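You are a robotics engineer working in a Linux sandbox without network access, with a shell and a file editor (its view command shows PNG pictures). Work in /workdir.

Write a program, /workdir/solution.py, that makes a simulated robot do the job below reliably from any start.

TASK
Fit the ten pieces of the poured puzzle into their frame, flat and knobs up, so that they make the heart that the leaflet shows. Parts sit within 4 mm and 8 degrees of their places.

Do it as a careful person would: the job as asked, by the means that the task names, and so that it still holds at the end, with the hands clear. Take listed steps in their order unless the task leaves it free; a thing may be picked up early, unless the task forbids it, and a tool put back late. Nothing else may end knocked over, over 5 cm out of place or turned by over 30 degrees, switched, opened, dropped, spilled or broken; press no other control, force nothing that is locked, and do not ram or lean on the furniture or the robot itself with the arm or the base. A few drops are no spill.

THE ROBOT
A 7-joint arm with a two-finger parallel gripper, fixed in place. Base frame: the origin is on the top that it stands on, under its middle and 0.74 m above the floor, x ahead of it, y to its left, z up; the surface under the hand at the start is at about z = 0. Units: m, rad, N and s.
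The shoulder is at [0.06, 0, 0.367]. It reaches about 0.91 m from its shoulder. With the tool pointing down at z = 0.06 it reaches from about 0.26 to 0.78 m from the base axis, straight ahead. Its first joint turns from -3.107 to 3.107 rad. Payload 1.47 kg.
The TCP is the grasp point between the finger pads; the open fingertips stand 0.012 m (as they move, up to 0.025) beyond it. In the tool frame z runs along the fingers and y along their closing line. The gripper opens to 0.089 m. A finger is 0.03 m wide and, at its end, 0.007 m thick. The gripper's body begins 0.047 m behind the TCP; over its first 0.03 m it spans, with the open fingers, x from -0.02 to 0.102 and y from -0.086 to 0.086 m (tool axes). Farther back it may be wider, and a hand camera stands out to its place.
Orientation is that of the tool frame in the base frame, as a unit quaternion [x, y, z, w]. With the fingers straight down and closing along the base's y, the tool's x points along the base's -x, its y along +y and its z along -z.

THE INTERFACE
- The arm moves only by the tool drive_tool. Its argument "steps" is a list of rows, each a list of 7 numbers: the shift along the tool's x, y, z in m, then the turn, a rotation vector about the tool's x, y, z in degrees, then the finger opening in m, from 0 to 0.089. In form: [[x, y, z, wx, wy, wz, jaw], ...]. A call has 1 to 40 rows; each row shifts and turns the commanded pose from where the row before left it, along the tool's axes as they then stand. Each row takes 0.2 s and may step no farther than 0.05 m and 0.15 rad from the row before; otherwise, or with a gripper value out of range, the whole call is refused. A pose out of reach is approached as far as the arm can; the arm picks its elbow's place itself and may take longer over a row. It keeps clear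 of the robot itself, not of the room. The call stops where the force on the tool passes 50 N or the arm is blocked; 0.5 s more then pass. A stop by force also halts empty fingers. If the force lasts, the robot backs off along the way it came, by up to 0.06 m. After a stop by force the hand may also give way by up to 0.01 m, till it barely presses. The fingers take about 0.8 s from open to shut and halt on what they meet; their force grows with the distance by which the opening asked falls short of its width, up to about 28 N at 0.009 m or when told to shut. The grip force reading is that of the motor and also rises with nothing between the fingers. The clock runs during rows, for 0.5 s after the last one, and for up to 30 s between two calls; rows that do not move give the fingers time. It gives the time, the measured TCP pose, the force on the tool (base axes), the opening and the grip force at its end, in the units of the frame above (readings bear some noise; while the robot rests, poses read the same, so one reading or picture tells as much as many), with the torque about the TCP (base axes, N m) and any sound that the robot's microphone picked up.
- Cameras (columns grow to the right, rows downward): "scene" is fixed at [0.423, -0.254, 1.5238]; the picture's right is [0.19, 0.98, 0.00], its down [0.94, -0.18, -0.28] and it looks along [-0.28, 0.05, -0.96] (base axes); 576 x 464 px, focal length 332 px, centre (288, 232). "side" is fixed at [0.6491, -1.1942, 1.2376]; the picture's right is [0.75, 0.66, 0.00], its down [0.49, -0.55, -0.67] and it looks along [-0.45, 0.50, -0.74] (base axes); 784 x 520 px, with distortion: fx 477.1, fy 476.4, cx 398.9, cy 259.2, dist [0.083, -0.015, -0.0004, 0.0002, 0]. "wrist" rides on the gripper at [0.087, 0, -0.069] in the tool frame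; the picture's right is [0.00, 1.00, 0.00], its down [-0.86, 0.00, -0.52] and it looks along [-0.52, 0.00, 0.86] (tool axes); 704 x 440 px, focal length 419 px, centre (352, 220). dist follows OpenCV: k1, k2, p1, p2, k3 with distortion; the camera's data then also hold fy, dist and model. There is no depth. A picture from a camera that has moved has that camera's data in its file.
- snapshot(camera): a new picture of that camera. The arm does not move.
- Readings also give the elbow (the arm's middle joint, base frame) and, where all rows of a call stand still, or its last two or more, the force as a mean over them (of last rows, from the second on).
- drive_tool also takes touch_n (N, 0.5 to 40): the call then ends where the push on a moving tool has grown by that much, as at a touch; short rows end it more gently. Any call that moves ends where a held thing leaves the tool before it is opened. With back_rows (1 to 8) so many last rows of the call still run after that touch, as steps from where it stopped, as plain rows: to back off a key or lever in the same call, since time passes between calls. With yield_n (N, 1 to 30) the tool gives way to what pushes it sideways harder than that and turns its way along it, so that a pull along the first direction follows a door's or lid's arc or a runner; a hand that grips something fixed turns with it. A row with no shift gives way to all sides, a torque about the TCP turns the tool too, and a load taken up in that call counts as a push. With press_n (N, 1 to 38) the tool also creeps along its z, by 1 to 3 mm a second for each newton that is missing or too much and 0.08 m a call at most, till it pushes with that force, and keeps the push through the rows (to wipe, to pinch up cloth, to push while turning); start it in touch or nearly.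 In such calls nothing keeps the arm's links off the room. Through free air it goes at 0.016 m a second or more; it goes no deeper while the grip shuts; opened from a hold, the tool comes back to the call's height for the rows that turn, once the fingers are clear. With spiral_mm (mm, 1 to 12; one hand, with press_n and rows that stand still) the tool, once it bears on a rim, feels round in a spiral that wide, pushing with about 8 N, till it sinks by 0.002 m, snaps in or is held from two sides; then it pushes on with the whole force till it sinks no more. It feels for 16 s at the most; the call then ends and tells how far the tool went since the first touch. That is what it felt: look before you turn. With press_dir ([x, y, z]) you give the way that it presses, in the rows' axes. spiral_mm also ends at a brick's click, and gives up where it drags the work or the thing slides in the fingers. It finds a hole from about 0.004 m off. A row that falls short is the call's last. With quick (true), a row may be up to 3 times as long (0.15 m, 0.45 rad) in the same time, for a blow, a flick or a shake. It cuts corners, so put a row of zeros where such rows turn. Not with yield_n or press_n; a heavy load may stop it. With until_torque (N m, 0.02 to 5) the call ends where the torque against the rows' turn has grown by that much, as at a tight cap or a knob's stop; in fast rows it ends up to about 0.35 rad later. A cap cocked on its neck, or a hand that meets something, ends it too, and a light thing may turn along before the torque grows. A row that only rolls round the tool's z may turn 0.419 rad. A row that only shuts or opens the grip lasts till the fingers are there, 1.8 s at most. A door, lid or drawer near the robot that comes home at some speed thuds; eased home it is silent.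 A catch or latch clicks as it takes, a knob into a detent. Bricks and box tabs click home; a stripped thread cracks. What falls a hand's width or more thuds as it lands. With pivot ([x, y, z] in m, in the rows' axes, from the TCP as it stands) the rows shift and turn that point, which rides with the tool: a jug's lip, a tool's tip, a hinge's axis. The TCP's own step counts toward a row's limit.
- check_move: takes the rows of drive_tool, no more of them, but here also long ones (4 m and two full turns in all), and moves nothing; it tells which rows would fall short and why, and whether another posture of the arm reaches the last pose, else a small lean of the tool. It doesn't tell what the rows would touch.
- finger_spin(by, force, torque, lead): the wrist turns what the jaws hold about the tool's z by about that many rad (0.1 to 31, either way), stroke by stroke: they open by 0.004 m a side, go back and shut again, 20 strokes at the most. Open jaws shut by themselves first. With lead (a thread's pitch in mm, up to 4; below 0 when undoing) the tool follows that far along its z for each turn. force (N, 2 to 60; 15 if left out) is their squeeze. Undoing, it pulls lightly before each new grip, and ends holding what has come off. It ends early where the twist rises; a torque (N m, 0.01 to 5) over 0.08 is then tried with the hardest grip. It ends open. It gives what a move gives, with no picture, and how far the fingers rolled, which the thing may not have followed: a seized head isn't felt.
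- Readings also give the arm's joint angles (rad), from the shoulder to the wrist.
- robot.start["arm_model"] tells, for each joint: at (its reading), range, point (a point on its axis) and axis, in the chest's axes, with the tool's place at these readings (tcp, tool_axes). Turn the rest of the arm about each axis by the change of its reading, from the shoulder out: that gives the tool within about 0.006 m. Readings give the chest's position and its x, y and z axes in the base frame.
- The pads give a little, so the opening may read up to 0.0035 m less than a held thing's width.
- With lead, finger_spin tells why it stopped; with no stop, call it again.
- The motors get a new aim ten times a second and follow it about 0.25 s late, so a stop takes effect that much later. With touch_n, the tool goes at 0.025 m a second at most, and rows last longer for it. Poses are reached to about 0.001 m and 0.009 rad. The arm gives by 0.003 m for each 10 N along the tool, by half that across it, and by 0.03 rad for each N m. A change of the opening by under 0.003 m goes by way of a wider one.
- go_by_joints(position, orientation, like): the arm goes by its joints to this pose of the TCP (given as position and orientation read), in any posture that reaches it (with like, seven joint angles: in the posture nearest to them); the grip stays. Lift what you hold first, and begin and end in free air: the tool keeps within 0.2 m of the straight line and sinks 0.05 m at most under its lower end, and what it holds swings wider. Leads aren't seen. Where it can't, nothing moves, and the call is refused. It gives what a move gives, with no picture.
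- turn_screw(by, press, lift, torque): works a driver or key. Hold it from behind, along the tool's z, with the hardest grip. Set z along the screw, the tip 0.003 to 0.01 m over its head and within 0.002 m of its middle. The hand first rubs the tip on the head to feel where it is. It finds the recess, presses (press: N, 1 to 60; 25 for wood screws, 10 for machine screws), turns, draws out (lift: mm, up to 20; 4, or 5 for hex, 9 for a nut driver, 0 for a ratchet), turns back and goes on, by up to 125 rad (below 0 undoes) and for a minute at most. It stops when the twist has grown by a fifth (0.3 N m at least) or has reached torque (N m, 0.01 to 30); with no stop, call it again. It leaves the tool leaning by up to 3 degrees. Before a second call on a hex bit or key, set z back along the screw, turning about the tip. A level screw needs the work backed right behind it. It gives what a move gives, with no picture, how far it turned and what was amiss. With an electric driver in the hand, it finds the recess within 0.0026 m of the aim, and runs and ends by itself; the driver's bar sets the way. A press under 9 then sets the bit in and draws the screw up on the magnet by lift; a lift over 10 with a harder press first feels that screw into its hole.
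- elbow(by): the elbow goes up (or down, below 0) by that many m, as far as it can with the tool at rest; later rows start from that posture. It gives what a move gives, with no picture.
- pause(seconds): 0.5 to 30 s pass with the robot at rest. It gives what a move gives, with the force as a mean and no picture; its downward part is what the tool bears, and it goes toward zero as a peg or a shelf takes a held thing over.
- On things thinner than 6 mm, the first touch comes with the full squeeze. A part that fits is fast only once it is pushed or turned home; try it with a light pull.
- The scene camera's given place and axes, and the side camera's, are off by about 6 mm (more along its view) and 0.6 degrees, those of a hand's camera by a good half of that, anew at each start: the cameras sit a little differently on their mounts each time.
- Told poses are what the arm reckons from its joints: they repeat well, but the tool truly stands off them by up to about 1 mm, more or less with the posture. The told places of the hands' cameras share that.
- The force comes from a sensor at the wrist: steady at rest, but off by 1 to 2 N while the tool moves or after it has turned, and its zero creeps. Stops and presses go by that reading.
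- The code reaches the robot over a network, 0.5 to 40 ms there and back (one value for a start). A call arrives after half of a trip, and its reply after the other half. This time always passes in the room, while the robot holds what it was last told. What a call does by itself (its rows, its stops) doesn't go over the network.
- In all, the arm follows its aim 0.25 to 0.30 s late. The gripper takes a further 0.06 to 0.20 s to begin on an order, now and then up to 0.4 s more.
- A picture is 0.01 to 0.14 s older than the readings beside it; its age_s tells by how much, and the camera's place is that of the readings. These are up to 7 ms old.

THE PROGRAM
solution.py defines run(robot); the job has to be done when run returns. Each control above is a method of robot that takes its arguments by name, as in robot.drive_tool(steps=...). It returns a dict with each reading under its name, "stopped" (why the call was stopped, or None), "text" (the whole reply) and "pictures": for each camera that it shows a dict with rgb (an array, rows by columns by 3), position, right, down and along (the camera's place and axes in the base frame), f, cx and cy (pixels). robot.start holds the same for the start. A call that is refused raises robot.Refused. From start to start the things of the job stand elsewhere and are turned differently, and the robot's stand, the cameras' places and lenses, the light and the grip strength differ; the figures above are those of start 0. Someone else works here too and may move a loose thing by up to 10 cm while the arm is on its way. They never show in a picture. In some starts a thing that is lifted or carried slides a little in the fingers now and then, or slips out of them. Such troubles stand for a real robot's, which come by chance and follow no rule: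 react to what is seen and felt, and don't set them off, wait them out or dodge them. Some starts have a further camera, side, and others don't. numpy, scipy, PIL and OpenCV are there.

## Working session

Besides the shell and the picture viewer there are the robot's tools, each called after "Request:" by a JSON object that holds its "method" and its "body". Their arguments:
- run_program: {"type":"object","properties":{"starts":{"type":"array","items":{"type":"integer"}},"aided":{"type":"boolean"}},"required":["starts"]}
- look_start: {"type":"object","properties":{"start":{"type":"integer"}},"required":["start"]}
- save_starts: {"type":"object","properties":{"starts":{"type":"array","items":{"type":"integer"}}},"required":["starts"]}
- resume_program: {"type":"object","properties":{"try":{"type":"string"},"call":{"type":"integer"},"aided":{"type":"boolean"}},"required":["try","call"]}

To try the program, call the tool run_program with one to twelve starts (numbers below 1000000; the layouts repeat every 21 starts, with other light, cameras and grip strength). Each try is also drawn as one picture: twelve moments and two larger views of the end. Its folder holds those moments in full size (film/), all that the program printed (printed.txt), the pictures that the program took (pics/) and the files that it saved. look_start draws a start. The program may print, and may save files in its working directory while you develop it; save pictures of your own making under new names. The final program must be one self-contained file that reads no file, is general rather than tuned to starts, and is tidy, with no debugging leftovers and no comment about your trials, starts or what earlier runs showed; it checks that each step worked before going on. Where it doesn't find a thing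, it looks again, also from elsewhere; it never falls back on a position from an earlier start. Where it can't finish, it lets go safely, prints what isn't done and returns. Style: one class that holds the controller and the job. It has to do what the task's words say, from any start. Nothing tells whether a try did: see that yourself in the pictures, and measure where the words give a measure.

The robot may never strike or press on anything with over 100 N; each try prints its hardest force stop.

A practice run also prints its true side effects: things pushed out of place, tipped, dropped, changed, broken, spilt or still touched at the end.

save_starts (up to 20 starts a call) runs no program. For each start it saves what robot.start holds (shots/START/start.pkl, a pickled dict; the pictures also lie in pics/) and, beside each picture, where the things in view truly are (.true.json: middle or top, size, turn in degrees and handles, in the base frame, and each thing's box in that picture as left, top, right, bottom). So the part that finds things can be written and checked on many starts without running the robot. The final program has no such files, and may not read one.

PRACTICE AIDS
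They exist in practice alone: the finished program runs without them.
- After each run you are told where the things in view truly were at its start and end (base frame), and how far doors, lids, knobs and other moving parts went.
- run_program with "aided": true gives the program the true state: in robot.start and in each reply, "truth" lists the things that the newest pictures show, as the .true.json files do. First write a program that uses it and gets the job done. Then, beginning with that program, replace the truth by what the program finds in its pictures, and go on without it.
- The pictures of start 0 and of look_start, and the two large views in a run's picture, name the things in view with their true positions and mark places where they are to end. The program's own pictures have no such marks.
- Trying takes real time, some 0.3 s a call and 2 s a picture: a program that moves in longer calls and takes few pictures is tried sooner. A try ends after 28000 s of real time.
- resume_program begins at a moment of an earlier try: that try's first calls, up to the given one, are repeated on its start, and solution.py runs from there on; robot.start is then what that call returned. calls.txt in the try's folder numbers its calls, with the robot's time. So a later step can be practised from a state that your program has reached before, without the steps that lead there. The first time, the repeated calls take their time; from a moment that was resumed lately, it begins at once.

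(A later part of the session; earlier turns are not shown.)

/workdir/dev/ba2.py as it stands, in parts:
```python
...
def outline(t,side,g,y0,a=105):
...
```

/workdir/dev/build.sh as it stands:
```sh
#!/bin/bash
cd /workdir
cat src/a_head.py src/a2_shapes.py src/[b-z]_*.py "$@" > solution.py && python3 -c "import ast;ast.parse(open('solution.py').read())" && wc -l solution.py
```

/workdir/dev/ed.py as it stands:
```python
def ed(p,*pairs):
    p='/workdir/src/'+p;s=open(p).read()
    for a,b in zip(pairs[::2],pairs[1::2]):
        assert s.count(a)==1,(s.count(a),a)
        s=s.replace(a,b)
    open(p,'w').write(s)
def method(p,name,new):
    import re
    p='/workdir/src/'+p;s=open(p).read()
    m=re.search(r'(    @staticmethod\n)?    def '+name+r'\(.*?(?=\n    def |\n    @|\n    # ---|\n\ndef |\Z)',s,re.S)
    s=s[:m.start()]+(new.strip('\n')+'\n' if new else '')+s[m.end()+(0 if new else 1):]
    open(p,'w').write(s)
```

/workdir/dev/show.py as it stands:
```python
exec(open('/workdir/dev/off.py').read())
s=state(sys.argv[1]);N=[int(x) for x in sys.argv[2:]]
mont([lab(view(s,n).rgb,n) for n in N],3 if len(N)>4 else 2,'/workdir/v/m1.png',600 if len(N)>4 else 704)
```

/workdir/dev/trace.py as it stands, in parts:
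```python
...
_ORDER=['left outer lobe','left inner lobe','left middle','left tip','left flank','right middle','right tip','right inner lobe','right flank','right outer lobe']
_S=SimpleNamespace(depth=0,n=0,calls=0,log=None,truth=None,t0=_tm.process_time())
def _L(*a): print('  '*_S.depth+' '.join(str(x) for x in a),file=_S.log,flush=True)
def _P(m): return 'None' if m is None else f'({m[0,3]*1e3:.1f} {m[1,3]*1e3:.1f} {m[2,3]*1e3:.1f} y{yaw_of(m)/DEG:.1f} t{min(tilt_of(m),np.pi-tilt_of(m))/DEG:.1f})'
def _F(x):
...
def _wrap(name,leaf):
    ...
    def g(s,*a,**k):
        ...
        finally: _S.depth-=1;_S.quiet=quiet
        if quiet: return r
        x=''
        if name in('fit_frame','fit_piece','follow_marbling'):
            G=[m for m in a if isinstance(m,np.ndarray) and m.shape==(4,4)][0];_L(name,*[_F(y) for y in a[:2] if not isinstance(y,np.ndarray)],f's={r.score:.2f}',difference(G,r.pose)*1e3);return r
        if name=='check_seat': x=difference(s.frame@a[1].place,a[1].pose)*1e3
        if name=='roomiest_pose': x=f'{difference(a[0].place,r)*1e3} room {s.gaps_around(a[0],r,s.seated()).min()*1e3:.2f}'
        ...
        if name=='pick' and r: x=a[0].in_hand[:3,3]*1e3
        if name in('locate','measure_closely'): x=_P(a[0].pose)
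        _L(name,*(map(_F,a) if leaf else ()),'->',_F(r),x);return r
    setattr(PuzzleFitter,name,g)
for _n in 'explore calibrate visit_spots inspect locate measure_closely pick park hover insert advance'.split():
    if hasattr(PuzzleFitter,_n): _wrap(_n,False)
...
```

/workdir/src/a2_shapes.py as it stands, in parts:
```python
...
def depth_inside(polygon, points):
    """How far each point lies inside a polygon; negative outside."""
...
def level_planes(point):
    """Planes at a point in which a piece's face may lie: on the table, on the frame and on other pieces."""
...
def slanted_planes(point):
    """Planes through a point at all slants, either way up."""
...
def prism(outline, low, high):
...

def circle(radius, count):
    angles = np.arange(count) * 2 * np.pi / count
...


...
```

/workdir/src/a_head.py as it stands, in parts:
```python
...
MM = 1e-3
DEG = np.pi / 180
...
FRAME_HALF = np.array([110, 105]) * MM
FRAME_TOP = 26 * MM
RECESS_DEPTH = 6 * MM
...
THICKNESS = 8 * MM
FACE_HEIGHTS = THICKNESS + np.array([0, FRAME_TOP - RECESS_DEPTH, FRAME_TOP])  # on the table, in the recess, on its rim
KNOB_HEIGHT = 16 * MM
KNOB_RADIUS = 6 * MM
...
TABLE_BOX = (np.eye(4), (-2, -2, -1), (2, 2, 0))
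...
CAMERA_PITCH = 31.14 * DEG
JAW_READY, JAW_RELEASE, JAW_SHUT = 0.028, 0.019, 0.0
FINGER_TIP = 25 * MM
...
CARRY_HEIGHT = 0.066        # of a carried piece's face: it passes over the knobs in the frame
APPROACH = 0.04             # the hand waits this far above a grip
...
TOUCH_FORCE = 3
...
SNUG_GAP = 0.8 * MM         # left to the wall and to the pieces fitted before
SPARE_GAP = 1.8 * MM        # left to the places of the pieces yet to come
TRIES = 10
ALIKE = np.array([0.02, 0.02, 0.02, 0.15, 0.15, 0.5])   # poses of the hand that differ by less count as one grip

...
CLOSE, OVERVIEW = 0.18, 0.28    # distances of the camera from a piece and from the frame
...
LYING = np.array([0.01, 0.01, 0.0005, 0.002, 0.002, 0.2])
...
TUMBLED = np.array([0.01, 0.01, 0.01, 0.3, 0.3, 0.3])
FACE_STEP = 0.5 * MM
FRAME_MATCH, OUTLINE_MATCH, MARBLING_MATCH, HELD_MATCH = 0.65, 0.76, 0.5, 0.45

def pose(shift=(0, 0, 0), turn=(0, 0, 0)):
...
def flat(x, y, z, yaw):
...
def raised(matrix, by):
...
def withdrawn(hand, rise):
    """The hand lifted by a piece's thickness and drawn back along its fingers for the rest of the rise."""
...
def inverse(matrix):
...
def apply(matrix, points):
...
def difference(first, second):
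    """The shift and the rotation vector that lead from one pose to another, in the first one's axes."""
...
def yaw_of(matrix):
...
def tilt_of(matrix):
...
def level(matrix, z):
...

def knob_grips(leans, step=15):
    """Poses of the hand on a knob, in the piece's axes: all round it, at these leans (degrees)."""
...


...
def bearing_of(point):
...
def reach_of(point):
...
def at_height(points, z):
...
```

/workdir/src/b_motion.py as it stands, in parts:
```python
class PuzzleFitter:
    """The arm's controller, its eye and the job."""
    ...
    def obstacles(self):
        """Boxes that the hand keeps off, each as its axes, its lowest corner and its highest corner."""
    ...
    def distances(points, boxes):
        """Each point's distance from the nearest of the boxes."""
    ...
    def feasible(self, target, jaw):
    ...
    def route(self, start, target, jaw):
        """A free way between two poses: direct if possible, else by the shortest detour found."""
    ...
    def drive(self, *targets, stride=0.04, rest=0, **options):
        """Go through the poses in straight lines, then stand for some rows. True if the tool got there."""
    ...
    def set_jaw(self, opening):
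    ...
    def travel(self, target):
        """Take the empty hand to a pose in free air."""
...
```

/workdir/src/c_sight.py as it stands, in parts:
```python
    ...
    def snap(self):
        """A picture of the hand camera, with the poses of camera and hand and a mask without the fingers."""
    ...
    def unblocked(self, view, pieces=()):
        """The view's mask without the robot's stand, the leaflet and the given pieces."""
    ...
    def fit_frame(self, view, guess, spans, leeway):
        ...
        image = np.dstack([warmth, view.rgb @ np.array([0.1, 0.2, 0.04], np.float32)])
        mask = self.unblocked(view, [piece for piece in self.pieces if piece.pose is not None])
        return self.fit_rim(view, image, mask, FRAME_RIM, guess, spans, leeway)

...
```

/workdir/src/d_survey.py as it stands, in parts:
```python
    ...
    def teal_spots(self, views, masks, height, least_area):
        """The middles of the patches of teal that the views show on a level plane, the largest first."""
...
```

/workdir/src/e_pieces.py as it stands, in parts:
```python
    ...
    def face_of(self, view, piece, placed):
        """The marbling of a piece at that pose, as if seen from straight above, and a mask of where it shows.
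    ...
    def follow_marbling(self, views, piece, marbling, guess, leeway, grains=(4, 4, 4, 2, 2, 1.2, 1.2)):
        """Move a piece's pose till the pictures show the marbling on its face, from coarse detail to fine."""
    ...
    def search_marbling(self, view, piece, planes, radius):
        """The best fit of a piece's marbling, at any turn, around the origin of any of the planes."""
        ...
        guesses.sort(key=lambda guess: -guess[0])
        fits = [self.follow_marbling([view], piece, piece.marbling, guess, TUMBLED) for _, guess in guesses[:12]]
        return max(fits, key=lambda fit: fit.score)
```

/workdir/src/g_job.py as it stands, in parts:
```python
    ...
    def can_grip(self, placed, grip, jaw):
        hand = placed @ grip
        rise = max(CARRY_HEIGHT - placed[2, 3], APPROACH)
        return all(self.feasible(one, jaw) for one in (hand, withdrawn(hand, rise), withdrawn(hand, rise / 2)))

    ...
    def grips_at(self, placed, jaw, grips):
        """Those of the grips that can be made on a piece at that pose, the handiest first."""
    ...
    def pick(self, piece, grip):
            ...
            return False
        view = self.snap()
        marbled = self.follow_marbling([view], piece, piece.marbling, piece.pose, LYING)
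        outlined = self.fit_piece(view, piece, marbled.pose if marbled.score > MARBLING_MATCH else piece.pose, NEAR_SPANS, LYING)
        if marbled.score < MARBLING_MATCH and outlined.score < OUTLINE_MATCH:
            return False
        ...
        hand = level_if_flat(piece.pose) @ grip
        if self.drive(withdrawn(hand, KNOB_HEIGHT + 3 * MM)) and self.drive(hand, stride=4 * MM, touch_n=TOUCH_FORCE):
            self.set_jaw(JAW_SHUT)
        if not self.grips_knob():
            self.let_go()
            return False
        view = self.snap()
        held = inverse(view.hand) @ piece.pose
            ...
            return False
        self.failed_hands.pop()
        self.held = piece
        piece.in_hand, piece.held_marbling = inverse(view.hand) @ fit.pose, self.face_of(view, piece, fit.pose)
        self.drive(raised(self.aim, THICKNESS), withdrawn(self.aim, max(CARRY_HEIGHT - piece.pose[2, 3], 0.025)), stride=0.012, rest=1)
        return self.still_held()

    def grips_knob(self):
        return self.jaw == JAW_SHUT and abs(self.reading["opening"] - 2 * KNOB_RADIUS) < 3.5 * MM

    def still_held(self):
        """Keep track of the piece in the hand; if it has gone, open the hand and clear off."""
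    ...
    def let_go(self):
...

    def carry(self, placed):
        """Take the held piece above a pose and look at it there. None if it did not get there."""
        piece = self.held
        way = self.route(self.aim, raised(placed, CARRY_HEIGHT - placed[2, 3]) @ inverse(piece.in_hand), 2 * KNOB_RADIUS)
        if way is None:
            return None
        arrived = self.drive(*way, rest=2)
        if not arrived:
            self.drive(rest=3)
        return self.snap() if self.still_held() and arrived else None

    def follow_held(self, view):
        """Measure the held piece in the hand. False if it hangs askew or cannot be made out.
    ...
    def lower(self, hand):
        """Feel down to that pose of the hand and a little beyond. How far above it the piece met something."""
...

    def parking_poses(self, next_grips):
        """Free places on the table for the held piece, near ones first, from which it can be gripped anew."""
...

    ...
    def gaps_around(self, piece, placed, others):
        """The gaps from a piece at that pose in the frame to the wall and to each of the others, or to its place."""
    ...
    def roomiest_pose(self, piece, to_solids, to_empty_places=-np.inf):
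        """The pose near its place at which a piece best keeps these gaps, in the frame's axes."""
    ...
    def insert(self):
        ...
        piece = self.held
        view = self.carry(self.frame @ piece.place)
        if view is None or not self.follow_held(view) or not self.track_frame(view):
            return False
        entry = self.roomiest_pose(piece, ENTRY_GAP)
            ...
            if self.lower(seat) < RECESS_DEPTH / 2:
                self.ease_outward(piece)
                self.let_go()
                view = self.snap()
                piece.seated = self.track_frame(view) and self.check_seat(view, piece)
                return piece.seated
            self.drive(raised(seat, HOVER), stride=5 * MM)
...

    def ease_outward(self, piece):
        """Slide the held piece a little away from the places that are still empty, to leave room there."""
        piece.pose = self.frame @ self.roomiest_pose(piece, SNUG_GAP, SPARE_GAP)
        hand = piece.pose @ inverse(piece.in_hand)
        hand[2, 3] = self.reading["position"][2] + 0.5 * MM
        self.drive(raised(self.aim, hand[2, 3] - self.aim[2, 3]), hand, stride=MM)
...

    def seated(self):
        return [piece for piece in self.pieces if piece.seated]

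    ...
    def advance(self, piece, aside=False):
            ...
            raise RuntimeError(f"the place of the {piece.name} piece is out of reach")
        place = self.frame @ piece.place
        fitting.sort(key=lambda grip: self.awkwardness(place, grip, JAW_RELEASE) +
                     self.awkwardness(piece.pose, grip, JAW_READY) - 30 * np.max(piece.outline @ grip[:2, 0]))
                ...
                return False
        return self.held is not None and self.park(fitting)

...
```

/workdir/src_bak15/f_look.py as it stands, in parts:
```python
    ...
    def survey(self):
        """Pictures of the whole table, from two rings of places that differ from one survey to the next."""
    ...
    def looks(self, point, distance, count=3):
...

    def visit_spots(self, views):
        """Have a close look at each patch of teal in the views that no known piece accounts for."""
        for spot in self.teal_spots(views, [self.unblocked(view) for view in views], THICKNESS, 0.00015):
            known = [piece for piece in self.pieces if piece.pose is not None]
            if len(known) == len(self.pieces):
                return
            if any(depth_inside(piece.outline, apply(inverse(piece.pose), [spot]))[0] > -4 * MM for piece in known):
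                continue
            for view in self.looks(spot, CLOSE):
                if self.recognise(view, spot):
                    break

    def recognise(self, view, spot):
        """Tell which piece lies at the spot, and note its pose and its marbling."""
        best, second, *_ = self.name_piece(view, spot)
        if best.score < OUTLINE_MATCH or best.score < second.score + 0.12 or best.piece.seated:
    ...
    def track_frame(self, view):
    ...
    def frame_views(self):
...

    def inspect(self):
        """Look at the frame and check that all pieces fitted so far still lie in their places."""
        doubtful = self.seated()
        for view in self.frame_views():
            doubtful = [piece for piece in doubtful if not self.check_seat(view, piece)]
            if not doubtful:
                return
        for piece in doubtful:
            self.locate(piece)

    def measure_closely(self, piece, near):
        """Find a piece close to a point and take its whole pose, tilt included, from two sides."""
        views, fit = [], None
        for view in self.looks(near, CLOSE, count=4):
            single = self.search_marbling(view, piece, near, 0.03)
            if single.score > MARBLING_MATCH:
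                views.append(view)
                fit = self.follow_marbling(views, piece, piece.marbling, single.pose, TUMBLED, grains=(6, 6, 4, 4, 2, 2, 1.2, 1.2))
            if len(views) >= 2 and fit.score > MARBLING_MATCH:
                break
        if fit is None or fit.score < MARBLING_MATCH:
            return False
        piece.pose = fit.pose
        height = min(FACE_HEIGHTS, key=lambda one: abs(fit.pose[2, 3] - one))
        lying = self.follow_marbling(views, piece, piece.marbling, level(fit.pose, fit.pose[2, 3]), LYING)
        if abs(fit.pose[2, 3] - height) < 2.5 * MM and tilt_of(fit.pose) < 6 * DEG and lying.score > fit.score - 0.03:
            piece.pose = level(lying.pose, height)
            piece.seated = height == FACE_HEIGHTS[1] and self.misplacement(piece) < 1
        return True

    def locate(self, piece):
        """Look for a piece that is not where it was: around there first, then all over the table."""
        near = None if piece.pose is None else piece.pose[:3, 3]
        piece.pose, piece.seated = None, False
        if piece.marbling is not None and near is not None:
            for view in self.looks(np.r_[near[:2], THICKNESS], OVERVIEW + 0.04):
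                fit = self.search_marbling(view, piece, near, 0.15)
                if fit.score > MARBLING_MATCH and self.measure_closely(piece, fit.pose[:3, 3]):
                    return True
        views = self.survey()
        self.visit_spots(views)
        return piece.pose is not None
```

```bash
cd /workdir && cat > /tmp/e1.py <<'EOF'
exec(open('/workdir/dev/ed.py').read())
ed('e_pieces.py','''for _, guess in guesses[:12]]
''','''for _, guess in guesses[:12]]
        for fit in fits:
            shown = self.face_of(view, piece, fit.pose)[1].sum() / piece.inside.sum()
            fit.score *= min(1, 2 * shown)
''')
ed('a2_shapes.py','''def circle(radius''','''def foot_of(piece, placed):
    """The height of a piece's lowest corner."""
    return apply(placed, prism(piece.outline, -THICKNESS, 0))[:, 2].min()


def righted(piece, placed, angle):
    """The pose of a slanting piece turned toward upright about its raised rim, with its foot as low as before."""
    corners = apply(placed, at_height(0.75 * piece.outline, -THICKNESS / 2))
    pivot, axis = corners[corners[:, 2].argmax()], np.cross(placed[:3, 2], (0, 0, 1))
    turned = pose(pivot, axis * angle / (np.linalg.norm(axis) + 1e-9)) @ pose(-pivot) @ placed
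    return raised(turned, foot_of(piece, placed) - foot_of(piece, turned))


def rim_grips(piece):
    """Poses of the hand that pinch a piece's thickness, in its axes, wherever there is room beside the knob."""
    return [flat(0, 0, -THICKNESS / 2, yaw) @ pose(turn=(0, -np.pi / 2, 0))
            @ flat(0, 0, -KNOB_RADIUS - 3 * MM - FINGER_TIP, side * np.pi / 2)
            for yaw, depth in zip(np.arange(24) * 15 * DEG, depth_inside(piece.outline, circle(20 * MM, 24)))
            for side in (-1, 1) if depth > 0]


def circle(radius''')
ed('a_head.py','''def knob_grips(''','''def carried(placed):
    """The pose above this one at which a piece is carried."""
    return raised(placed, CARRY_HEIGHT + 0.035 * np.sin(tilt_of(placed)) - placed[2, 3])


def knob_grips(''',
'JAW_READY, JAW_RELEASE, JAW_SHUT = 0.028','JAW_RIM, JAW_READY, JAW_RELEASE, JAW_SHUT = 0.032, 0.028',
'''FACE_HEIGHTS = THICKNESS + np.array([0, FRAME_TOP - RECESS_DEPTH, FRAME_TOP])  # on the table, in the recess, on its rim
''','',
'''TRIES = 10
''','''STEEP = 62 * DEG            # a piece that slants by more is taken by its rim and laid on its back
TRIES = 10
''')
method('f_look.py','visit_spots','''
    def visit_spots(self, views):
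        """Have a close look at each patch of teal in the views that no known piece accounts for."""
        masks = [self.unblocked(view, self.known()) for view in views]
        for spot in self.teal_spots(views, masks, THICKNESS, 0.00015):
            if len(self.known()) == len(self.pieces):
                return
            if any(depth_inside(one.outline, apply(inverse(one.pose), [spot]))[0] > -4 * MM for one in self.known()):
                continue
            if any(self.recognise(view, spot) for view in self.looks(spot, CLOSE)):
                continue
            for piece in self.pieces:
                if piece.pose is None and piece.marbling is not None and self.measure_closely(piece, spot):
                    break
''')
method('f_look.py','inspect','''
    def inspect(self):
        """Look at the frame and check that all pieces fitted so far lie flat in their places."""
        doubtful = self.seated()
        for view in self.frame_views():
            doubtful = [piece for piece in doubtful if not self.check_seat(view, piece)]
            if not doubtful:
                return
        for piece in doubtful:
            self.locate(piece)

    def floor_under(self, piece, placed):
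        """The height of what would bear a level piece at that pose: the table, the frame's rim or its recess."""
        local = inverse(self.frame) @ placed
        if np.any(np.abs(local[:2, 3]) > FRAME_HALF):
            return 0.0
        return FRAME_TOP - RECESS_DEPTH * (self.gaps_around(piece, local, self.seated()).min() > -MM)
''')
method('f_look.py','measure_closely','''
    def measure_closely(self, piece, near):
        """Find a piece close to a point and take its whole pose, tilt included, from two sides."""
        near = np.r_[near[:2], self.floor_under(piece, pose(near)) + 0.02]
        views, singles, fit = [], [], None
        for view in self.looks(near, CLOSE, count=4):
            single = self.search_marbling(view, piece, level_planes(near), 0.03)
            if single.score < SURE_MATCH:
                single = self.search_marbling(view, piece, level_planes(near) + slanted_planes(near), 0.03)
            if single.score > MARBLING_MATCH:
                views.append(view)
                singles.append(single)
                guess = max(singles, key=lambda one: one.score).pose
                fit = self.follow_marbling(views, piece, piece.marbling, guess, TUMBLED, (6, 6, 4, 4, 2, 2, 1.2, 1.2))
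            if len(views) >= 2 and fit.score > MARBLING_MATCH:
                break
        if fit is None or fit.score < (MARBLING_MATCH if len(views) >= 2 else SURE_MATCH):
            return False
        piece.pose = fit.pose
        if tilt_of(fit.pose) < 6 * DEG:
            lying = self.follow_marbling(views, piece, piece.marbling, level(fit.pose, fit.pose[2, 3]), LYING)
            height = self.floor_under(piece, lying.pose) + THICKNESS
            if abs(fit.pose[2, 3] - height) < 4.5 * MM and lying.score > fit.score - 0.03:
                piece.pose = level(lying.pose, height)
        return True
''')
method('f_look.py','locate','''
    def locate(self, piece):
        """Look for a piece that is not where it was: around there first, then all over the table."""
        last, piece.pose, piece.seated = piece.pose, None, False
        views = []
        if last is not None:
            for view in self.looks(np.r_[last[:2, 3], THICKNESS], OVERVIEW + 0.04):
                views.append(view)
                fit = self.search_marbling(view, piece, level_planes(last[:3, 3]), 0.15)
                if fit.score > MARBLING_MATCH and self.measure_closely(piece, fit.pose[:3, 3]):
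                    return
        if views:
            self.visit_spots(views)
        if piece.pose is None and (views := self.survey()):
            self.visit_spots(views)
''')
ed('c_sight.py','[piece for piece in self.pieces if piece.pose is not None])','self.known())')
ed('g_job.py','''    def seated(self):
''','''    def known(self):
        return [piece for piece in self.pieces if piece.pose is not None]

    def seated(self):
''',
'rise = max(CARRY_HEIGHT - placed[2, 3], APPROACH)','rise = max(carried(placed)[2, 3] - placed[2, 3], APPROACH)',
'''        self.failed_hands.pop()
        self.held = piece
        piece.in_hand, piece.held_marbling = inverse(view.hand) @ fit.pose, self.face_of(view, piece, fit.pose)
        self.drive(raised(self.aim, THICKNESS), withdrawn(self.aim, max(CARRY_HEIGHT - piece.pose[2, 3], 0.025)), stride=0.012, rest=1)
        return self.still_held()

    def grips_knob(self):
        return self.jaw == JAW_SHUT and abs(self.reading["opening"] - 2 * KNOB_RADIUS) < 3.5 * MM
''','''        piece.held_marbling = self.face_of(view, piece, fit.pose)
        return self.lift(piece, inverse(view.hand) @ fit.pose)

    def pick_by_rim(self, piece):
        """Take a steep or overturned piece by its raised rim. If need be, the closing fingers stand it up a little."""
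        for most in np.array([0, 15, 30]) * DEG:
            placed = righted(piece, piece.pose, np.clip(tilt_of(piece.pose) - np.pi / 2, -most, most))
            from_above = [grip for grip in rim_grips(piece) if (placed @ grip)[2, 2] < -0.55]
            for grip in self.grips_at(placed, JAW_RIM, from_above):
                self.jaw, hand = JAW_RIM, placed @ grip
                self.failed_hands.append(hand)
                if not self.travel(withdrawn(hand, APPROACH)):
                    return False
                return self.pinch(hand @ pose((0, 0, -0.03)), hand) and self.lift(piece, inverse(grip))
        return False

    def pinch(self, ready, hand):
        """Feel the way from one pose to the other and shut the fingers. False, with the hand clear, if they miss."""
        if self.drive(ready) and self.drive(hand, stride=4 * MM, touch_n=TOUCH_FORCE):
            self.set_jaw(JAW_SHUT)
        return self.keep_hold()

    def lift(self, piece, in_hand):
        self.failed_hands.pop()
        self.held, piece.in_hand, piece.pose = piece, in_hand, self.aim @ in_hand
        rise = max(carried(piece.pose)[2, 3] - piece.pose[2, 3], 0.025)
        self.drive(raised(self.aim, THICKNESS), withdrawn(self.aim, rise), stride=0.012, rest=1)
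        return self.keep_hold()
''',
'''        if self.drive(withdrawn(hand, KNOB_HEIGHT + 3 * MM)) and self.drive(hand, stride=4 * MM, touch_n=TOUCH_FORCE):
            self.set_jaw(JAW_SHUT)
        if not self.grips_knob():
            self.let_go()
            return False
''','''        if not self.pinch(withdrawn(hand, KNOB_HEIGHT + 3 * MM), hand):
            return False
''',
'raised(placed, CARRY_HEIGHT - placed[2, 3]) @ inverse','carried(placed) @ inverse',
'self.still_held() and arrived','self.keep_hold() and arrived',
'''        self.still_held()
        return False''','''        self.keep_hold()
        return False''',
'''                view = self.snap()
                piece.seated = self.track_frame(view) and self.check_seat(view, piece)
                return piece.seated
''','''                piece.seated = True
                return True
''',
'''        place = self.frame @ piece.place
        fitting.sort(''','''        if tilt_of(piece.pose) > STEEP:
            self.turn_over(piece)
            return False
        place = self.frame @ piece.place
        fitting.sort(''')
method('g_job.py','still_held','''
    def keep_hold(self):
        """True if the fingers are shut on a knob or a rim; if not, open them and clear off."""
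        if self.held is not None:
            self.held.pose = self.aim @ self.held.in_hand
        if self.jaw == JAW_SHUT and THICKNESS - 5 * MM < self.reading["opening"] < 2 * KNOB_RADIUS + 3.5 * MM:
            return True
        self.let_go()
        return False
''')
method('g_job.py','parking_poses','''
    def parking_poses(self, attitude, next_grips):
        """Free places on the table for the held piece, near ones first, from which it can be gripped anew."""
        piece = self.held
        grip = inverse(piece.in_hand)
        boxes = [box for box in self.obstacles() if box is not TABLE_BOX]
        boxes += [(other.pose, (*other.outline.min(axis=0), -THICKNESS), (*other.outline.max(axis=0), 0))
                  for other in self.known() if other is not piece]
        spots = [spot for spot, room in zip(self.table_spots, self.distances(self.table_spots, boxes))
                 if room > 0.065 and 0.3 < reach_of(spot) < 0.6]
        spots.sort(key=lambda spot: np.linalg.norm(spot - piece.pose[:3, 3]))
        for wanted in (next_grips, knob_grips((0,))):
            for spot, turn in product(spots, np.array([0, 45, -45, 90, -90, 135, -135]) * DEG):
                lying = flat(*spot, bearing_of(spot) + turn - yaw_of(attitude @ grip))
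                placed = raised(lying @ attitude, -foot_of(piece, lying @ attitude))
                if self.can_grip(placed, grip, JAW_RELEASE) and any(self.can_grip(lying, one, JAW_READY) for one in wanted):
                    yield placed
''')
method('g_job.py','park','''
    def park(self, poses):
        """Put the held piece down at the first of the poses that proves free. False if it was lost on the way."""
        piece, tried = self.held, []
        for placed in poses:
            if any(np.linalg.norm(placed[:3, 3] - spot) < 0.06 for spot in tried):
                continue
            tried.append(placed[:3, 3])
            if self.carry(placed):
                if tilt_of(placed) < DEG:
                    self.follow_held(self.snap())
                hand = placed @ inverse(piece.in_hand)
                self.drive(raised(hand, 10 * MM), stride=5 * MM, touch_n=TOUCH_FORCE)
                if not self.reading["stopped"] and self.lower(hand) < 7 * MM or len(tried) > 3:
                    arrived = self.keep_hold()
                    if arrived:
                        piece.pose = placed
                        self.let_go()
                    return arrived
                self.drive(carried(placed) @ inverse(piece.in_hand))
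            if self.held is None:
                return False
        raise RuntimeError("there is no free place on the table")

    def turn_over(self, piece):
        """Stand a piece on a free part of the table, leaning backward, so that it settles with its knob up."""
        if self.pick_by_rim(piece):
            attitude = righted(piece, piece.pose, tilt_of(piece.pose) - 50 * DEG)
            attitude[:3, 3] = 0
            self.park(self.parking_poses(attitude, knob_grips((0,))))
''')
method('g_job.py','carry','''
    def carry(self, placed):
        """Take the held piece above a pose. False if it did not get there."""
        way = self.route(self.aim, carried(placed) @ inverse(self.held.in_hand), 2 * KNOB_RADIUS)
        if way is None:
            return False
        arrived = self.drive(*way, rest=2)
        if not arrived:
            self.drive(rest=3)
        return self.keep_hold() and arrived
''')
ed('g_job.py','''        view = self.carry(self.frame @ piece.place)
        if view is None or not self.follow_held(view) or not self.track_frame(view):
''','''        if not self.carry(self.frame @ piece.place):
            return False
        view = self.snap()
        if not self.follow_held(view) or not self.track_frame(view):
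''','self.park(fitting)','self.park(self.parking_poses(np.eye(4), fitting))',
'''                self.ease_outward(piece)
                self.let_go()
''','''                self.ease_outward(piece)
                if not self.keep_hold():
                    return False
                self.let_go()
''',
'''        piece.pose = self.frame @ self.roomiest_pose(piece, SNUG_GAP, SPARE_GAP)
        hand = piece.pose @ inverse(piece.in_hand)
''','''        hand = self.frame @ self.roomiest_pose(piece, SNUG_GAP, SPARE_GAP) @ inverse(piece.in_hand)
''')
s=open('/workdir/dev/trace.py').read()
s=s.replace("pick park hover","pick pick_by_rim turn_over park hover")
s=s.replace("if name=='check_seat': x=difference(s.frame@a[1].place,a[1].pose)*1e3","if name=='check_seat': x=f'{difference(s.frame@a[1].place,a[1].pose)*1e3} {_S.fm[-2:]}'")
s=s.replace("        if quiet: return r\n","        if name=='follow_marbling': _S.fm=getattr(_S,'fm',[])[-2:]+[f'{r.score:.2f}/t{tilt_of(r.pose)/DEG:.1f}']\n        if quiet: return r\n")
s=s.replace("t{min(tilt_of(m),np.pi-tilt_of(m))/DEG:.1f}","t{tilt_of(m)/DEG:.1f}")
s=s.replace("        if name in('locate','measure_closely'): x=_P(a[0].pose)","""        if name in('locate','measure_closely'):
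            x=_P(a[0].pose);T=[t for t in _S.truth or [] if t['name']=='puzzle piece']
            if len(T)==10: t=T[_ORDER.index(a[0].name)];x+=f" true {t['centre']} t{t.get('tilt',0)}\"""")
open('/workdir/dev/trace.py','w').write(s)
EOF
python3 /tmp/e1.py && grep -n "still_held\|grips_knob\|FACE_HEIGHTS" src/*; cat > dev/drop.py <<'EOF'

_carry=PuzzleFitter.carry;_D=SimpleNamespace(rng=None,done=set(),mis=set())
def _c(s,placed):
    if _D.rng is None: _D.rng=np.random.default_rng(int(s.robot.start['pictures']['wrist']['rgb'].sum()))
    p=s.held
    if placed[2,3]>.02 and tilt_of(placed)<.1 and p.name not in _D.done:
        _D.done.add(p.name)
        for _ in range(30):
            x=_D.rng.uniform(-1,1,2);k=abs(x).argmax();x*=FRAME_HALF;x[k]=np.sign(x[k])*(FRAME_HALF[k]+_D.rng.uniform(-.004,.02))
            if _D.rng.random()<.25: x=_D.rng.uniform(-.06,.06,2)
            M=carried(placed)@flat(0,0,_D.rng.uniform(0,.03),_D.rng.uniform(-1,1));M[:2,3]=apply(s.frame,(*x,0))[:2]
            way=s.route(s.aim,M@inverse(p.in_hand),2*KNOB_RADIUS) if x[1]<.1 and s.feasible(M@inverse(p.in_hand),.03) else None
            if way:
                s.drive(*way,rest=1);s.set_jaw(.03);s.set_jaw(0)
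                _L('DROPPED',p.name,_P(M));s.keep_hold();return False
    return _carry(s,placed)
PuzzleFitter.carry=_c
EOF
cat > dev/misseat.py <<'EOF'

_ease=PuzzleFitter.ease_outward;_M=set()
def _e(s,p):
    if p.name in _M: return _ease(s,p)
    _M.add(p.name);rng=np.random.default_rng(len(_M)+int(s.robot.start['pictures']['wrist']['rgb'].sum()))
    for _ in range(100):
        a=rng.uniform(0,7);M=pose((.0026*np.cos(a),.0026*np.sin(a),0))@p.place
        if s.gaps_around(p,M,s.seated()).min()<-.001: break
    s.drive(raised(s.aim,.009),raised(s.frame@M@inverse(p.in_hand),.009),stride=.004,rest=2);_L('DROPPED misseat',p.name)
PuzzleFitter.ease_outward=_e
_cs=PuzzleFitter.check_seat
def _k(s,v,p):
    r=_cs(s,v,p);T=[t for t in _S.truth or [] if t['name']=='puzzle piece']
    if len(T)==10:
        t=T[_ORDER.index(p.name)]
        if (t['centre'][2]>.0325)==r: _L('DROPPED WRONG VERDICT',v.n,p.name,r,t['centre'],t.get('tilt'),_S.fm[-2:])
    return r
PuzzleFitter.check_seat=_k
EOF
dev/build.sh dev/trace.py dev/drop.py
```

```text
1534 solution.py
```

Request:
{"method": "run_program", "body": {"starts": [8,2,5], "aided": true}}

```text
start 8: the program crashed; ended at 212 s after 101 calls; force stops 0; side effects: none; picture: runs/017_start8/film.png
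truly, at the start (base frame, m): puzzle frame middle [0.424, 0.002, 0.013], turned -40.0 degrees; puzzle piece middle [0.742, -0.143, 0.012], turned 143.0 degrees; puzzle piece middle [0.493, -0.205, 0.012], turned -119.0 degrees; puzzle piece middle [0.297, -0.15, 0.012], turned -12.0 degrees; puzzle piece middle [0.261, 0.296, 0.012], turned -106.0 degrees; puzzle piece middle [0.225, 0.085, 0.012], turned -81.0 degrees; puzzle piece middle [0.375, 0.325, 0.012], turned -113.0 degrees; puzzle piece middle [0.656, -0.049, 0.012], turned -77.0 degrees; puzzle piece middle [0.415, -0.288, 0.012], turned 149.0 degrees; puzzle piece middle [0.312, 0.204, 0.012], turned 14.0 degrees; puzzle piece middle [0.657, -0.215, 0.012], turned 128.0 degrees
truly, at the end (base frame, m): puzzle frame middle [0.424, 0.002, 0.013], turned -40.0 degrees; puzzle piece middle [0.742, -0.143, 0.012], turned 143.0 degrees; puzzle piece middle [0.493, -0.205, 0.012], turned -119.0 degrees; puzzle piece middle [0.297, -0.15, 0.012], turned -12.0 degrees; puzzle piece middle [0.523, -0.084, 0.004], turned -156.0 degrees; puzzle piece middle [0.225, 0.085, 0.012], turned -81.0 degrees; puzzle piece middle [0.375, 0.325, 0.012], turned -113.0 degrees; puzzle piece middle [0.656, -0.049, 0.012], turned -77.0 degrees; puzzle piece middle [0.415, -0.288, 0.012], turned 149.0 degrees; puzzle piece middle [0.312, 0.204, 0.012], turned 14.0 degrees; puzzle piece middle [0.657, -0.215, 0.012], turned 128.0 degrees; puzzle leaflet middle [0.628, 0.204, 0.133], turned -45.0 degrees; dabbing brush middle [0.701, -0.409, 0.028], turned -45.0 degrees; bare plywood heart middle [0.817, -0.308, 0.035], turned -37.0 degrees; board rest middle [0.82, -0.304, 0.016], turned -45.0 degrees; brush holder middle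 [0.724, -0.414, 0.02], turned -45.0 degrees
clock 212.5 calls 101 pics 34 cpu 30 tries [1, 0, 0, 0, 0, 0, 0, 0, 0, 0]
Traceback (most recent call last):
  File "solution.py", line 1514, in run
    try: s.work()
         ~~~~~~^^
  File "solution.py", line 1431, in work
    stage()
    ~~~~~^^
  File "solution.py", line 1416, in fit_all
    self.locate(piece)
    ~~~~~~~~~~~^^^^^^^
  File "solution.py", line 1462, in g
    try: r=f(s,*a,**k)
           ~^^^^^^^^^^
  File "solution.py", line 1099, in locate
    self.visit_spots(views)
    ~~~~~~~~~~~~~~~~^^^^^^^
  File "solution.py", line 1462, in g
    try: r=f(s,*a,**k)
           ~^^^^^^^^^^
  File "solution.py", line 985, in visit_spots
    if piece.pose is None and piece.marbling is not None and self.measure_closely(piece, spot):
                                                             ~~~~~~~~~~~~~~~~~~~~^^^^^^^^^^^^^
  File "solution.py", line 1462, in g
    try: r=f(s,*a,**k)
           ~^^^^^^^^^^
  File "solution.py", line 1069, in measure_closely
    if single.score < SURE_MATCH:
                      ^^^^^^^^^^
NameError: name 'SURE_MATCH' is not defined. Did you mean: 'FRAME_MATCH'?

start 2: the program crashed; ended at 207 s after 102 calls; force stops 0; side effects: none; picture: runs/017_start2/film.png
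truly, at the start (base frame, m): puzzle frame middle [0.417, 0.101, 0.013], turned 102.0 degrees; puzzle piece middle [0.719, 0.395, 0.012], turned 101.0 degrees; puzzle piece middle [0.639, 0.283, 0.012], turned 125.0 degrees; puzzle piece middle [0.409, 0.322, 0.012], turned 95.0 degrees; puzzle piece middle [0.149, 0.351, 0.012], turned -11.0 degrees; puzzle piece middle [0.073, 0.454, 0.012], turned -143.0 degrees; puzzle piece middle [0.162, 0.242, 0.012], turned 154.0 degrees; puzzle piece middle [0.496, 0.348, 0.012], turned 180.0 degrees; puzzle piece middle [0.597, 0.029, 0.012], turned -3.0 degrees; puzzle piece middle [0.318, 0.372, 0.012], turned -65.0 degrees; puzzle piece middle [0.612, 0.157, 0.012], turned -52.0 degrees; puzzle leaflet middle [0.389, 0.542, 0.133], turned -1.0 degrees
truly, at the end (base frame, m): puzzle frame middle [0.417, 0.101, 0.013], turned 102.0 degrees; puzzle piece middle [0.719, 0.395, 0.012], turned 101.0 degrees; puzzle piece middle [0.639, 0.283, 0.012], turned 125.0 degrees; puzzle piece middle [0.409, 0.323, 0.012], turned 97.0 degrees; puzzle piece middle [0.445, 0.302, 0.012], turned -88.0 degrees; puzzle piece middle [0.073, 0.454, 0.012], turned -143.0 degrees; puzzle piece middle [0.162, 0.242, 0.012], turned 154.0 degrees; puzzle piece middle [0.496, 0.348, 0.012], turned 180.0 degrees; puzzle piece middle [0.597, 0.029, 0.012], turned -3.0 degrees; puzzle piece middle [0.318, 0.372, 0.012], turned -65.0 degrees; puzzle piece middle [0.612, 0.157, 0.012], turned -52.0 degrees; puzzle leaflet middle [0.389, 0.542, 0.133], turned -1.0 degrees
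clock 206.6 calls 102 pics 34 cpu 31 tries [1, 0, 0, 0, 0, 0, 0, 0, 0, 0]
Traceback (most recent call last):
  File "solution.py", line 1514, in run
    try: s.work()
         ~~~~~~^^
  File "solution.py", line 1431, in work
    stage()
    ~~~~~^^
  File "solution.py", line 1416, in fit_all
    self.locate(piece)
    ~~~~~~~~~~~^^^^^^^
  File "solution.py", line 1462, in g
    try: r=f(s,*a,**k)
           ~^^^^^^^^^^
  File "solution.py", line 1099, in locate
    self.visit_spots(views)
    ~~~~~~~~~~~~~~~~^^^^^^^
  File "solution.py", line 1462, in g
    try: r=f(s,*a,**k)
           ~^^^^^^^^^^
  File "solution.py", line 985, in visit_spots
    if piece.pose is None and piece.marbling is not None and self.measure_closely(piece, spot):
                                                             ~~~~~~~~~~~~~~~~~~~~^^^^^^^^^^^^^
  File "solution.py", line 1462, in g
    try: r=f(s,*a,**k)
           ~^^^^^^^^^^
  File "solution.py", line 1069, in measure_closely
    if single.score < SURE_MATCH:
                      ^^^^^^^^^^
NameError: name 'SURE_MATCH' is not defined. Did you mean: 'FRAME_MATCH'?

start 5: the program crashed; ended at 199 s after 96 calls; force stops 0; side effects: none; picture: runs/017_start5/film.png
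truly, at the start (base frame, m): puzzle frame middle [0.394, 0.343, 0.013], turned 3.0 degrees; puzzle piece middle [0.742, 0.402, 0.012], turned -13.0 degrees; puzzle piece middle [0.568, 0.346, 0.012], turned -147.0 degrees; puzzle piece middle [0.265, 0.142, 0.012], turned 42.0 degrees; puzzle piece middle [0.208, 0.401, 0.012], turned -80.0 degrees; puzzle piece middle [0.407, 0.165, 0.012], turned -113.0 degrees; puzzle piece middle [0.089, 0.356, 0.012], turned 135.0 degrees; puzzle piece middle [0.741, 0.142, 0.012], turned 6.0 degrees; puzzle piece middle [0.624, 0.259, 0.012], turned 98.0 degrees; puzzle piece middle [0.094, 0.492, 0.012], turned -163.0 degrees; puzzle piece middle [0.658, 0.408, 0.012], turned 86.0 degrees
truly, at the end (base frame, m): puzzle frame middle [0.394, 0.343, 0.013], turned 3.0 degrees; puzzle piece middle [0.742, 0.402, 0.012], turned -13.0 degrees; puzzle piece middle [0.568, 0.346, 0.012], turned -147.0 degrees; puzzle piece middle [0.265, 0.142, 0.012], turned 42.0 degrees; puzzle piece middle [0.33, 0.184, 0.012], turned 95.0 degrees; puzzle piece middle [0.407, 0.165, 0.012], turned -113.0 degrees; puzzle piece middle [0.089, 0.356, 0.012], turned 135.0 degrees; puzzle piece middle [0.741, 0.142, 0.012], turned 6.0 degrees; puzzle piece middle [0.624, 0.259, 0.012], turned 98.0 degrees; puzzle piece middle [0.094, 0.492, 0.012], turned -163.0 degrees; puzzle piece middle [0.658, 0.408, 0.012], turned 86.0 degrees; puzzle leaflet middle [0.414, 0.583, 0.133], turned -1.0 degrees
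clock 199.0 calls 96 pics 34 cpu 31 tries [1, 0, 0, 0, 0, 0, 0, 0, 0, 0]
Traceback (most recent call last):
  File "solution.py", line 1514, in run
    try: s.work()
         ~~~~~~^^
  File "solution.py", line 1431, in work
    stage()
    ~~~~~^^
  File "solution.py", line 1416, in fit_all
    self.locate(piece)
    ~~~~~~~~~~~^^^^^^^
  File "solution.py", line 1462, in g
    try: r=f(s,*a,**k)
           ~^^^^^^^^^^
  File "solution.py", line 1099, in locate
    self.visit_spots(views)
    ~~~~~~~~~~~~~~~~^^^^^^^
  File "solution.py", line 1462, in g
    try: r=f(s,*a,**k)
           ~^^^^^^^^^^
  File "solution.py", line 985, in visit_spots
    if piece.pose is None and piece.marbling is not None and self.measure_closely(piece, spot):
                                                             ~~~~~~~~~~~~~~~~~~~~^^^^^^^^^^^^^
  File "solution.py", line 1462, in g
    try: r=f(s,*a,**k)
           ~^^^^^^^^^^
  File "solution.py", line 1069, in measure_closely
    if single.score < SURE_MATCH:
                      ^^^^^^^^^^
NameError: name 'SURE_MATCH' is not defined. Did you mean: 'FRAME_MATCH'?
```

```bash
cd /workdir && for r in 2 5; do sed -n '/DROPPED/,$p' runs/017_start$r/log.txt | cut -c1-220; done; python3 -m pyflakes --version; cat > dev/names.py <<'EOF'
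import ast,builtins,sys,symtable,re
src=open('/workdir/solution.py').read();t=symtable.symtable(src,'s','exec')
G={s.get_name() for s in t.get_symbols() if s.is_assigned() or s.is_imported() or s.is_namespace()}
def walk(x):
    for s in x.get_symbols():
        if s.is_global() and s.is_referenced() and s.get_name() not in G and not hasattr(builtins,s.get_name()): print('UNDEFINED',s.get_name(),x.get_name())
    for c in x.get_children(): walk(c)
walk(t)
for g in sorted(G):
    if len(re.findall(r'\b'+g+r'\b',src))<2 and g!='run': print('unused',g)
D=set(re.findall(r'    def (\w+)',src))|set(re.findall(r'self\.(\w+) = ',src))
for u in set(re.findall(r'self\.(\w+)',src))-D: print('NO ATTR',u)
for d in D:
    if len(re.findall(r'\b'+d+r'\b',src))<2 and d!='__init__': print('unused',d)
EOF
echo 'python3 dev/names.py' >> dev/build.sh; sed -i 's/^FRAME_MATCH, OUTLINE_MATCH, MARBLING_MATCH, HELD_MATCH = 0.65, 0.76, 0.5, 0.45/FRAME_MATCH, OUTLINE_MATCH, MARBLING_MATCH, SURE_MATCH, HELD_MATCH = 0.65, 0.76, 0.5, 0.7, 0.45/' src/a_head.py; dev/build.sh dev/trace.py dev/drop.py; python3 dev/show.py 017_start2 27 28 29 30 31 32
```

```text
    DROPPED left tip (464.4 242.6 72.3 y111.0 t0.0)
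  insert -> False 
advance -> False 
locate <p3> @call81
  search_marbling #27 <p3> [(464.4 242.6 8.0 y0.0 t0.0) (464.4 242.6 31.0 y0.0 t0.0)..3] 0.1500 -> (413.0 292.7 0.3 y-52.6 t4.1)s=0.38 
  search_marbling #28 <p3> [(464.4 242.6 8.0 y0.0 t0.0) (464.4 242.6 31.0 y0.0 t0.0)..3] 0.1500 -> (447.9 282.2 3.0 y112.7 t6.5)s=0.38 
  search_marbling #29 <p3> [(464.4 242.6 8.0 y0.0 t0.0) (464.4 242.6 31.0 y0.0 t0.0)..3] 0.1500 -> (416.5 279.4 30.0 y-45.1 t3.7)s=0.32 
  visit_spots [#27 #28..3] @call90
    name_piece #30 [438.74 297.     8.  ] -> [<p4>(415.5 315.3 8.0 y-6.1 t0.0)s=0.36 <p8>(415.9 320.9 8.0 y-87.2 t0.0)s=0.36..12] 
    name_piece #31 [438.74 297.     8.  ] -> [<p6>(438.7 296.1 7.9 y99.7 t0.0)s=0.60 <p3>(441.7 296.0 8.0 y54.7 t0.0)s=0.41..12] 
    name_piece #32 [438.74 297.     8.  ] -> [<p4>(423.9 311.1 8.0 y174.4 t0.0)s=0.34 <p8>(415.3 323.5 8.0 y-78.4 t0.0)s=0.33..12] 
    measure_closely <p3> [438.74 297.     8.  ] @call99
      search_marbling #33 <p3> [(438.7 297.0 8.0 y0.0 t0.0) (438.7 297.0 31.0 y0.0 t0.0)..3] 0.0300 -> (424.7 293.9 -2.4 y-62.1 t12.5)s=0.39 
    DROPPED left tip (368.2 223.9 71.4 y5.2 t0.0)
  insert -> False 
advance -> False 
locate <p3> @call81
  search_marbling #27 <p3> [(368.2 223.9 8.0 y0.0 t0.0) (368.2 223.9 31.0 y0.0 t0.0)..3] 0.1500 -> (333.8 185.8 8.8 y106.2 t6.5)s=0.36 
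  search_marbling #28 <p3> [(368.2 223.9 8.0 y0.0 t0.0) (368.2 223.9 31.0 y0.0 t0.0)..3] 0.1500 -> (337.9 203.7 48.7 y114.6 t14.9)s=0.33 
  search_marbling #29 <p3> [(368.2 223.9 8.0 y0.0 t0.0) (368.2 223.9 31.0 y0.0 t0.0)..3] 0.1500 -> (341.3 205.7 27.5 y-70.6 t7.8)s=0.33 
  visit_spots [#27 #28..3] @call87
    name_piece #30 [330.9  188.43   8.  ] -> [<p6>(329.4 187.1 8.0 y-84.9 t0.0)s=0.65 <p3>(326.2 187.4 7.8 y-129.8 t0.0)s=0.59..12] 
    name_piece #31 [330.9  188.43   8.  ] -> [<p6>(337.0 184.9 7.9 y-84.8 t0.0)s=0.60 <p3>(332.6 186.3 7.8 y-129.7 t0.0)s=0.56..12] 
    name_piece #32 [330.9  188.43   8.  ] -> [<p6>(330.5 193.2 8.3 y-84.9 t0.0)s=0.70 <p3>(327.3 193.6 8.0 y-129.8 t0.0)s=0.61..12] 
    measure_closely <p3> [330.9  188.43   8.  ] @call93
      search_marbling #33 <p3> [(330.9 188.4 8.0 y0.0 t0.0) (330.9 188.4 31.0 y0.0 t0.0)..3] 0.0300 -> (341.9 193.4 32.8 y111.7 t22.1)s=0.39 
1534 solution.py
unused _ft
unused _in
unused __getattr__
python3.13: No module named pyflakes
```

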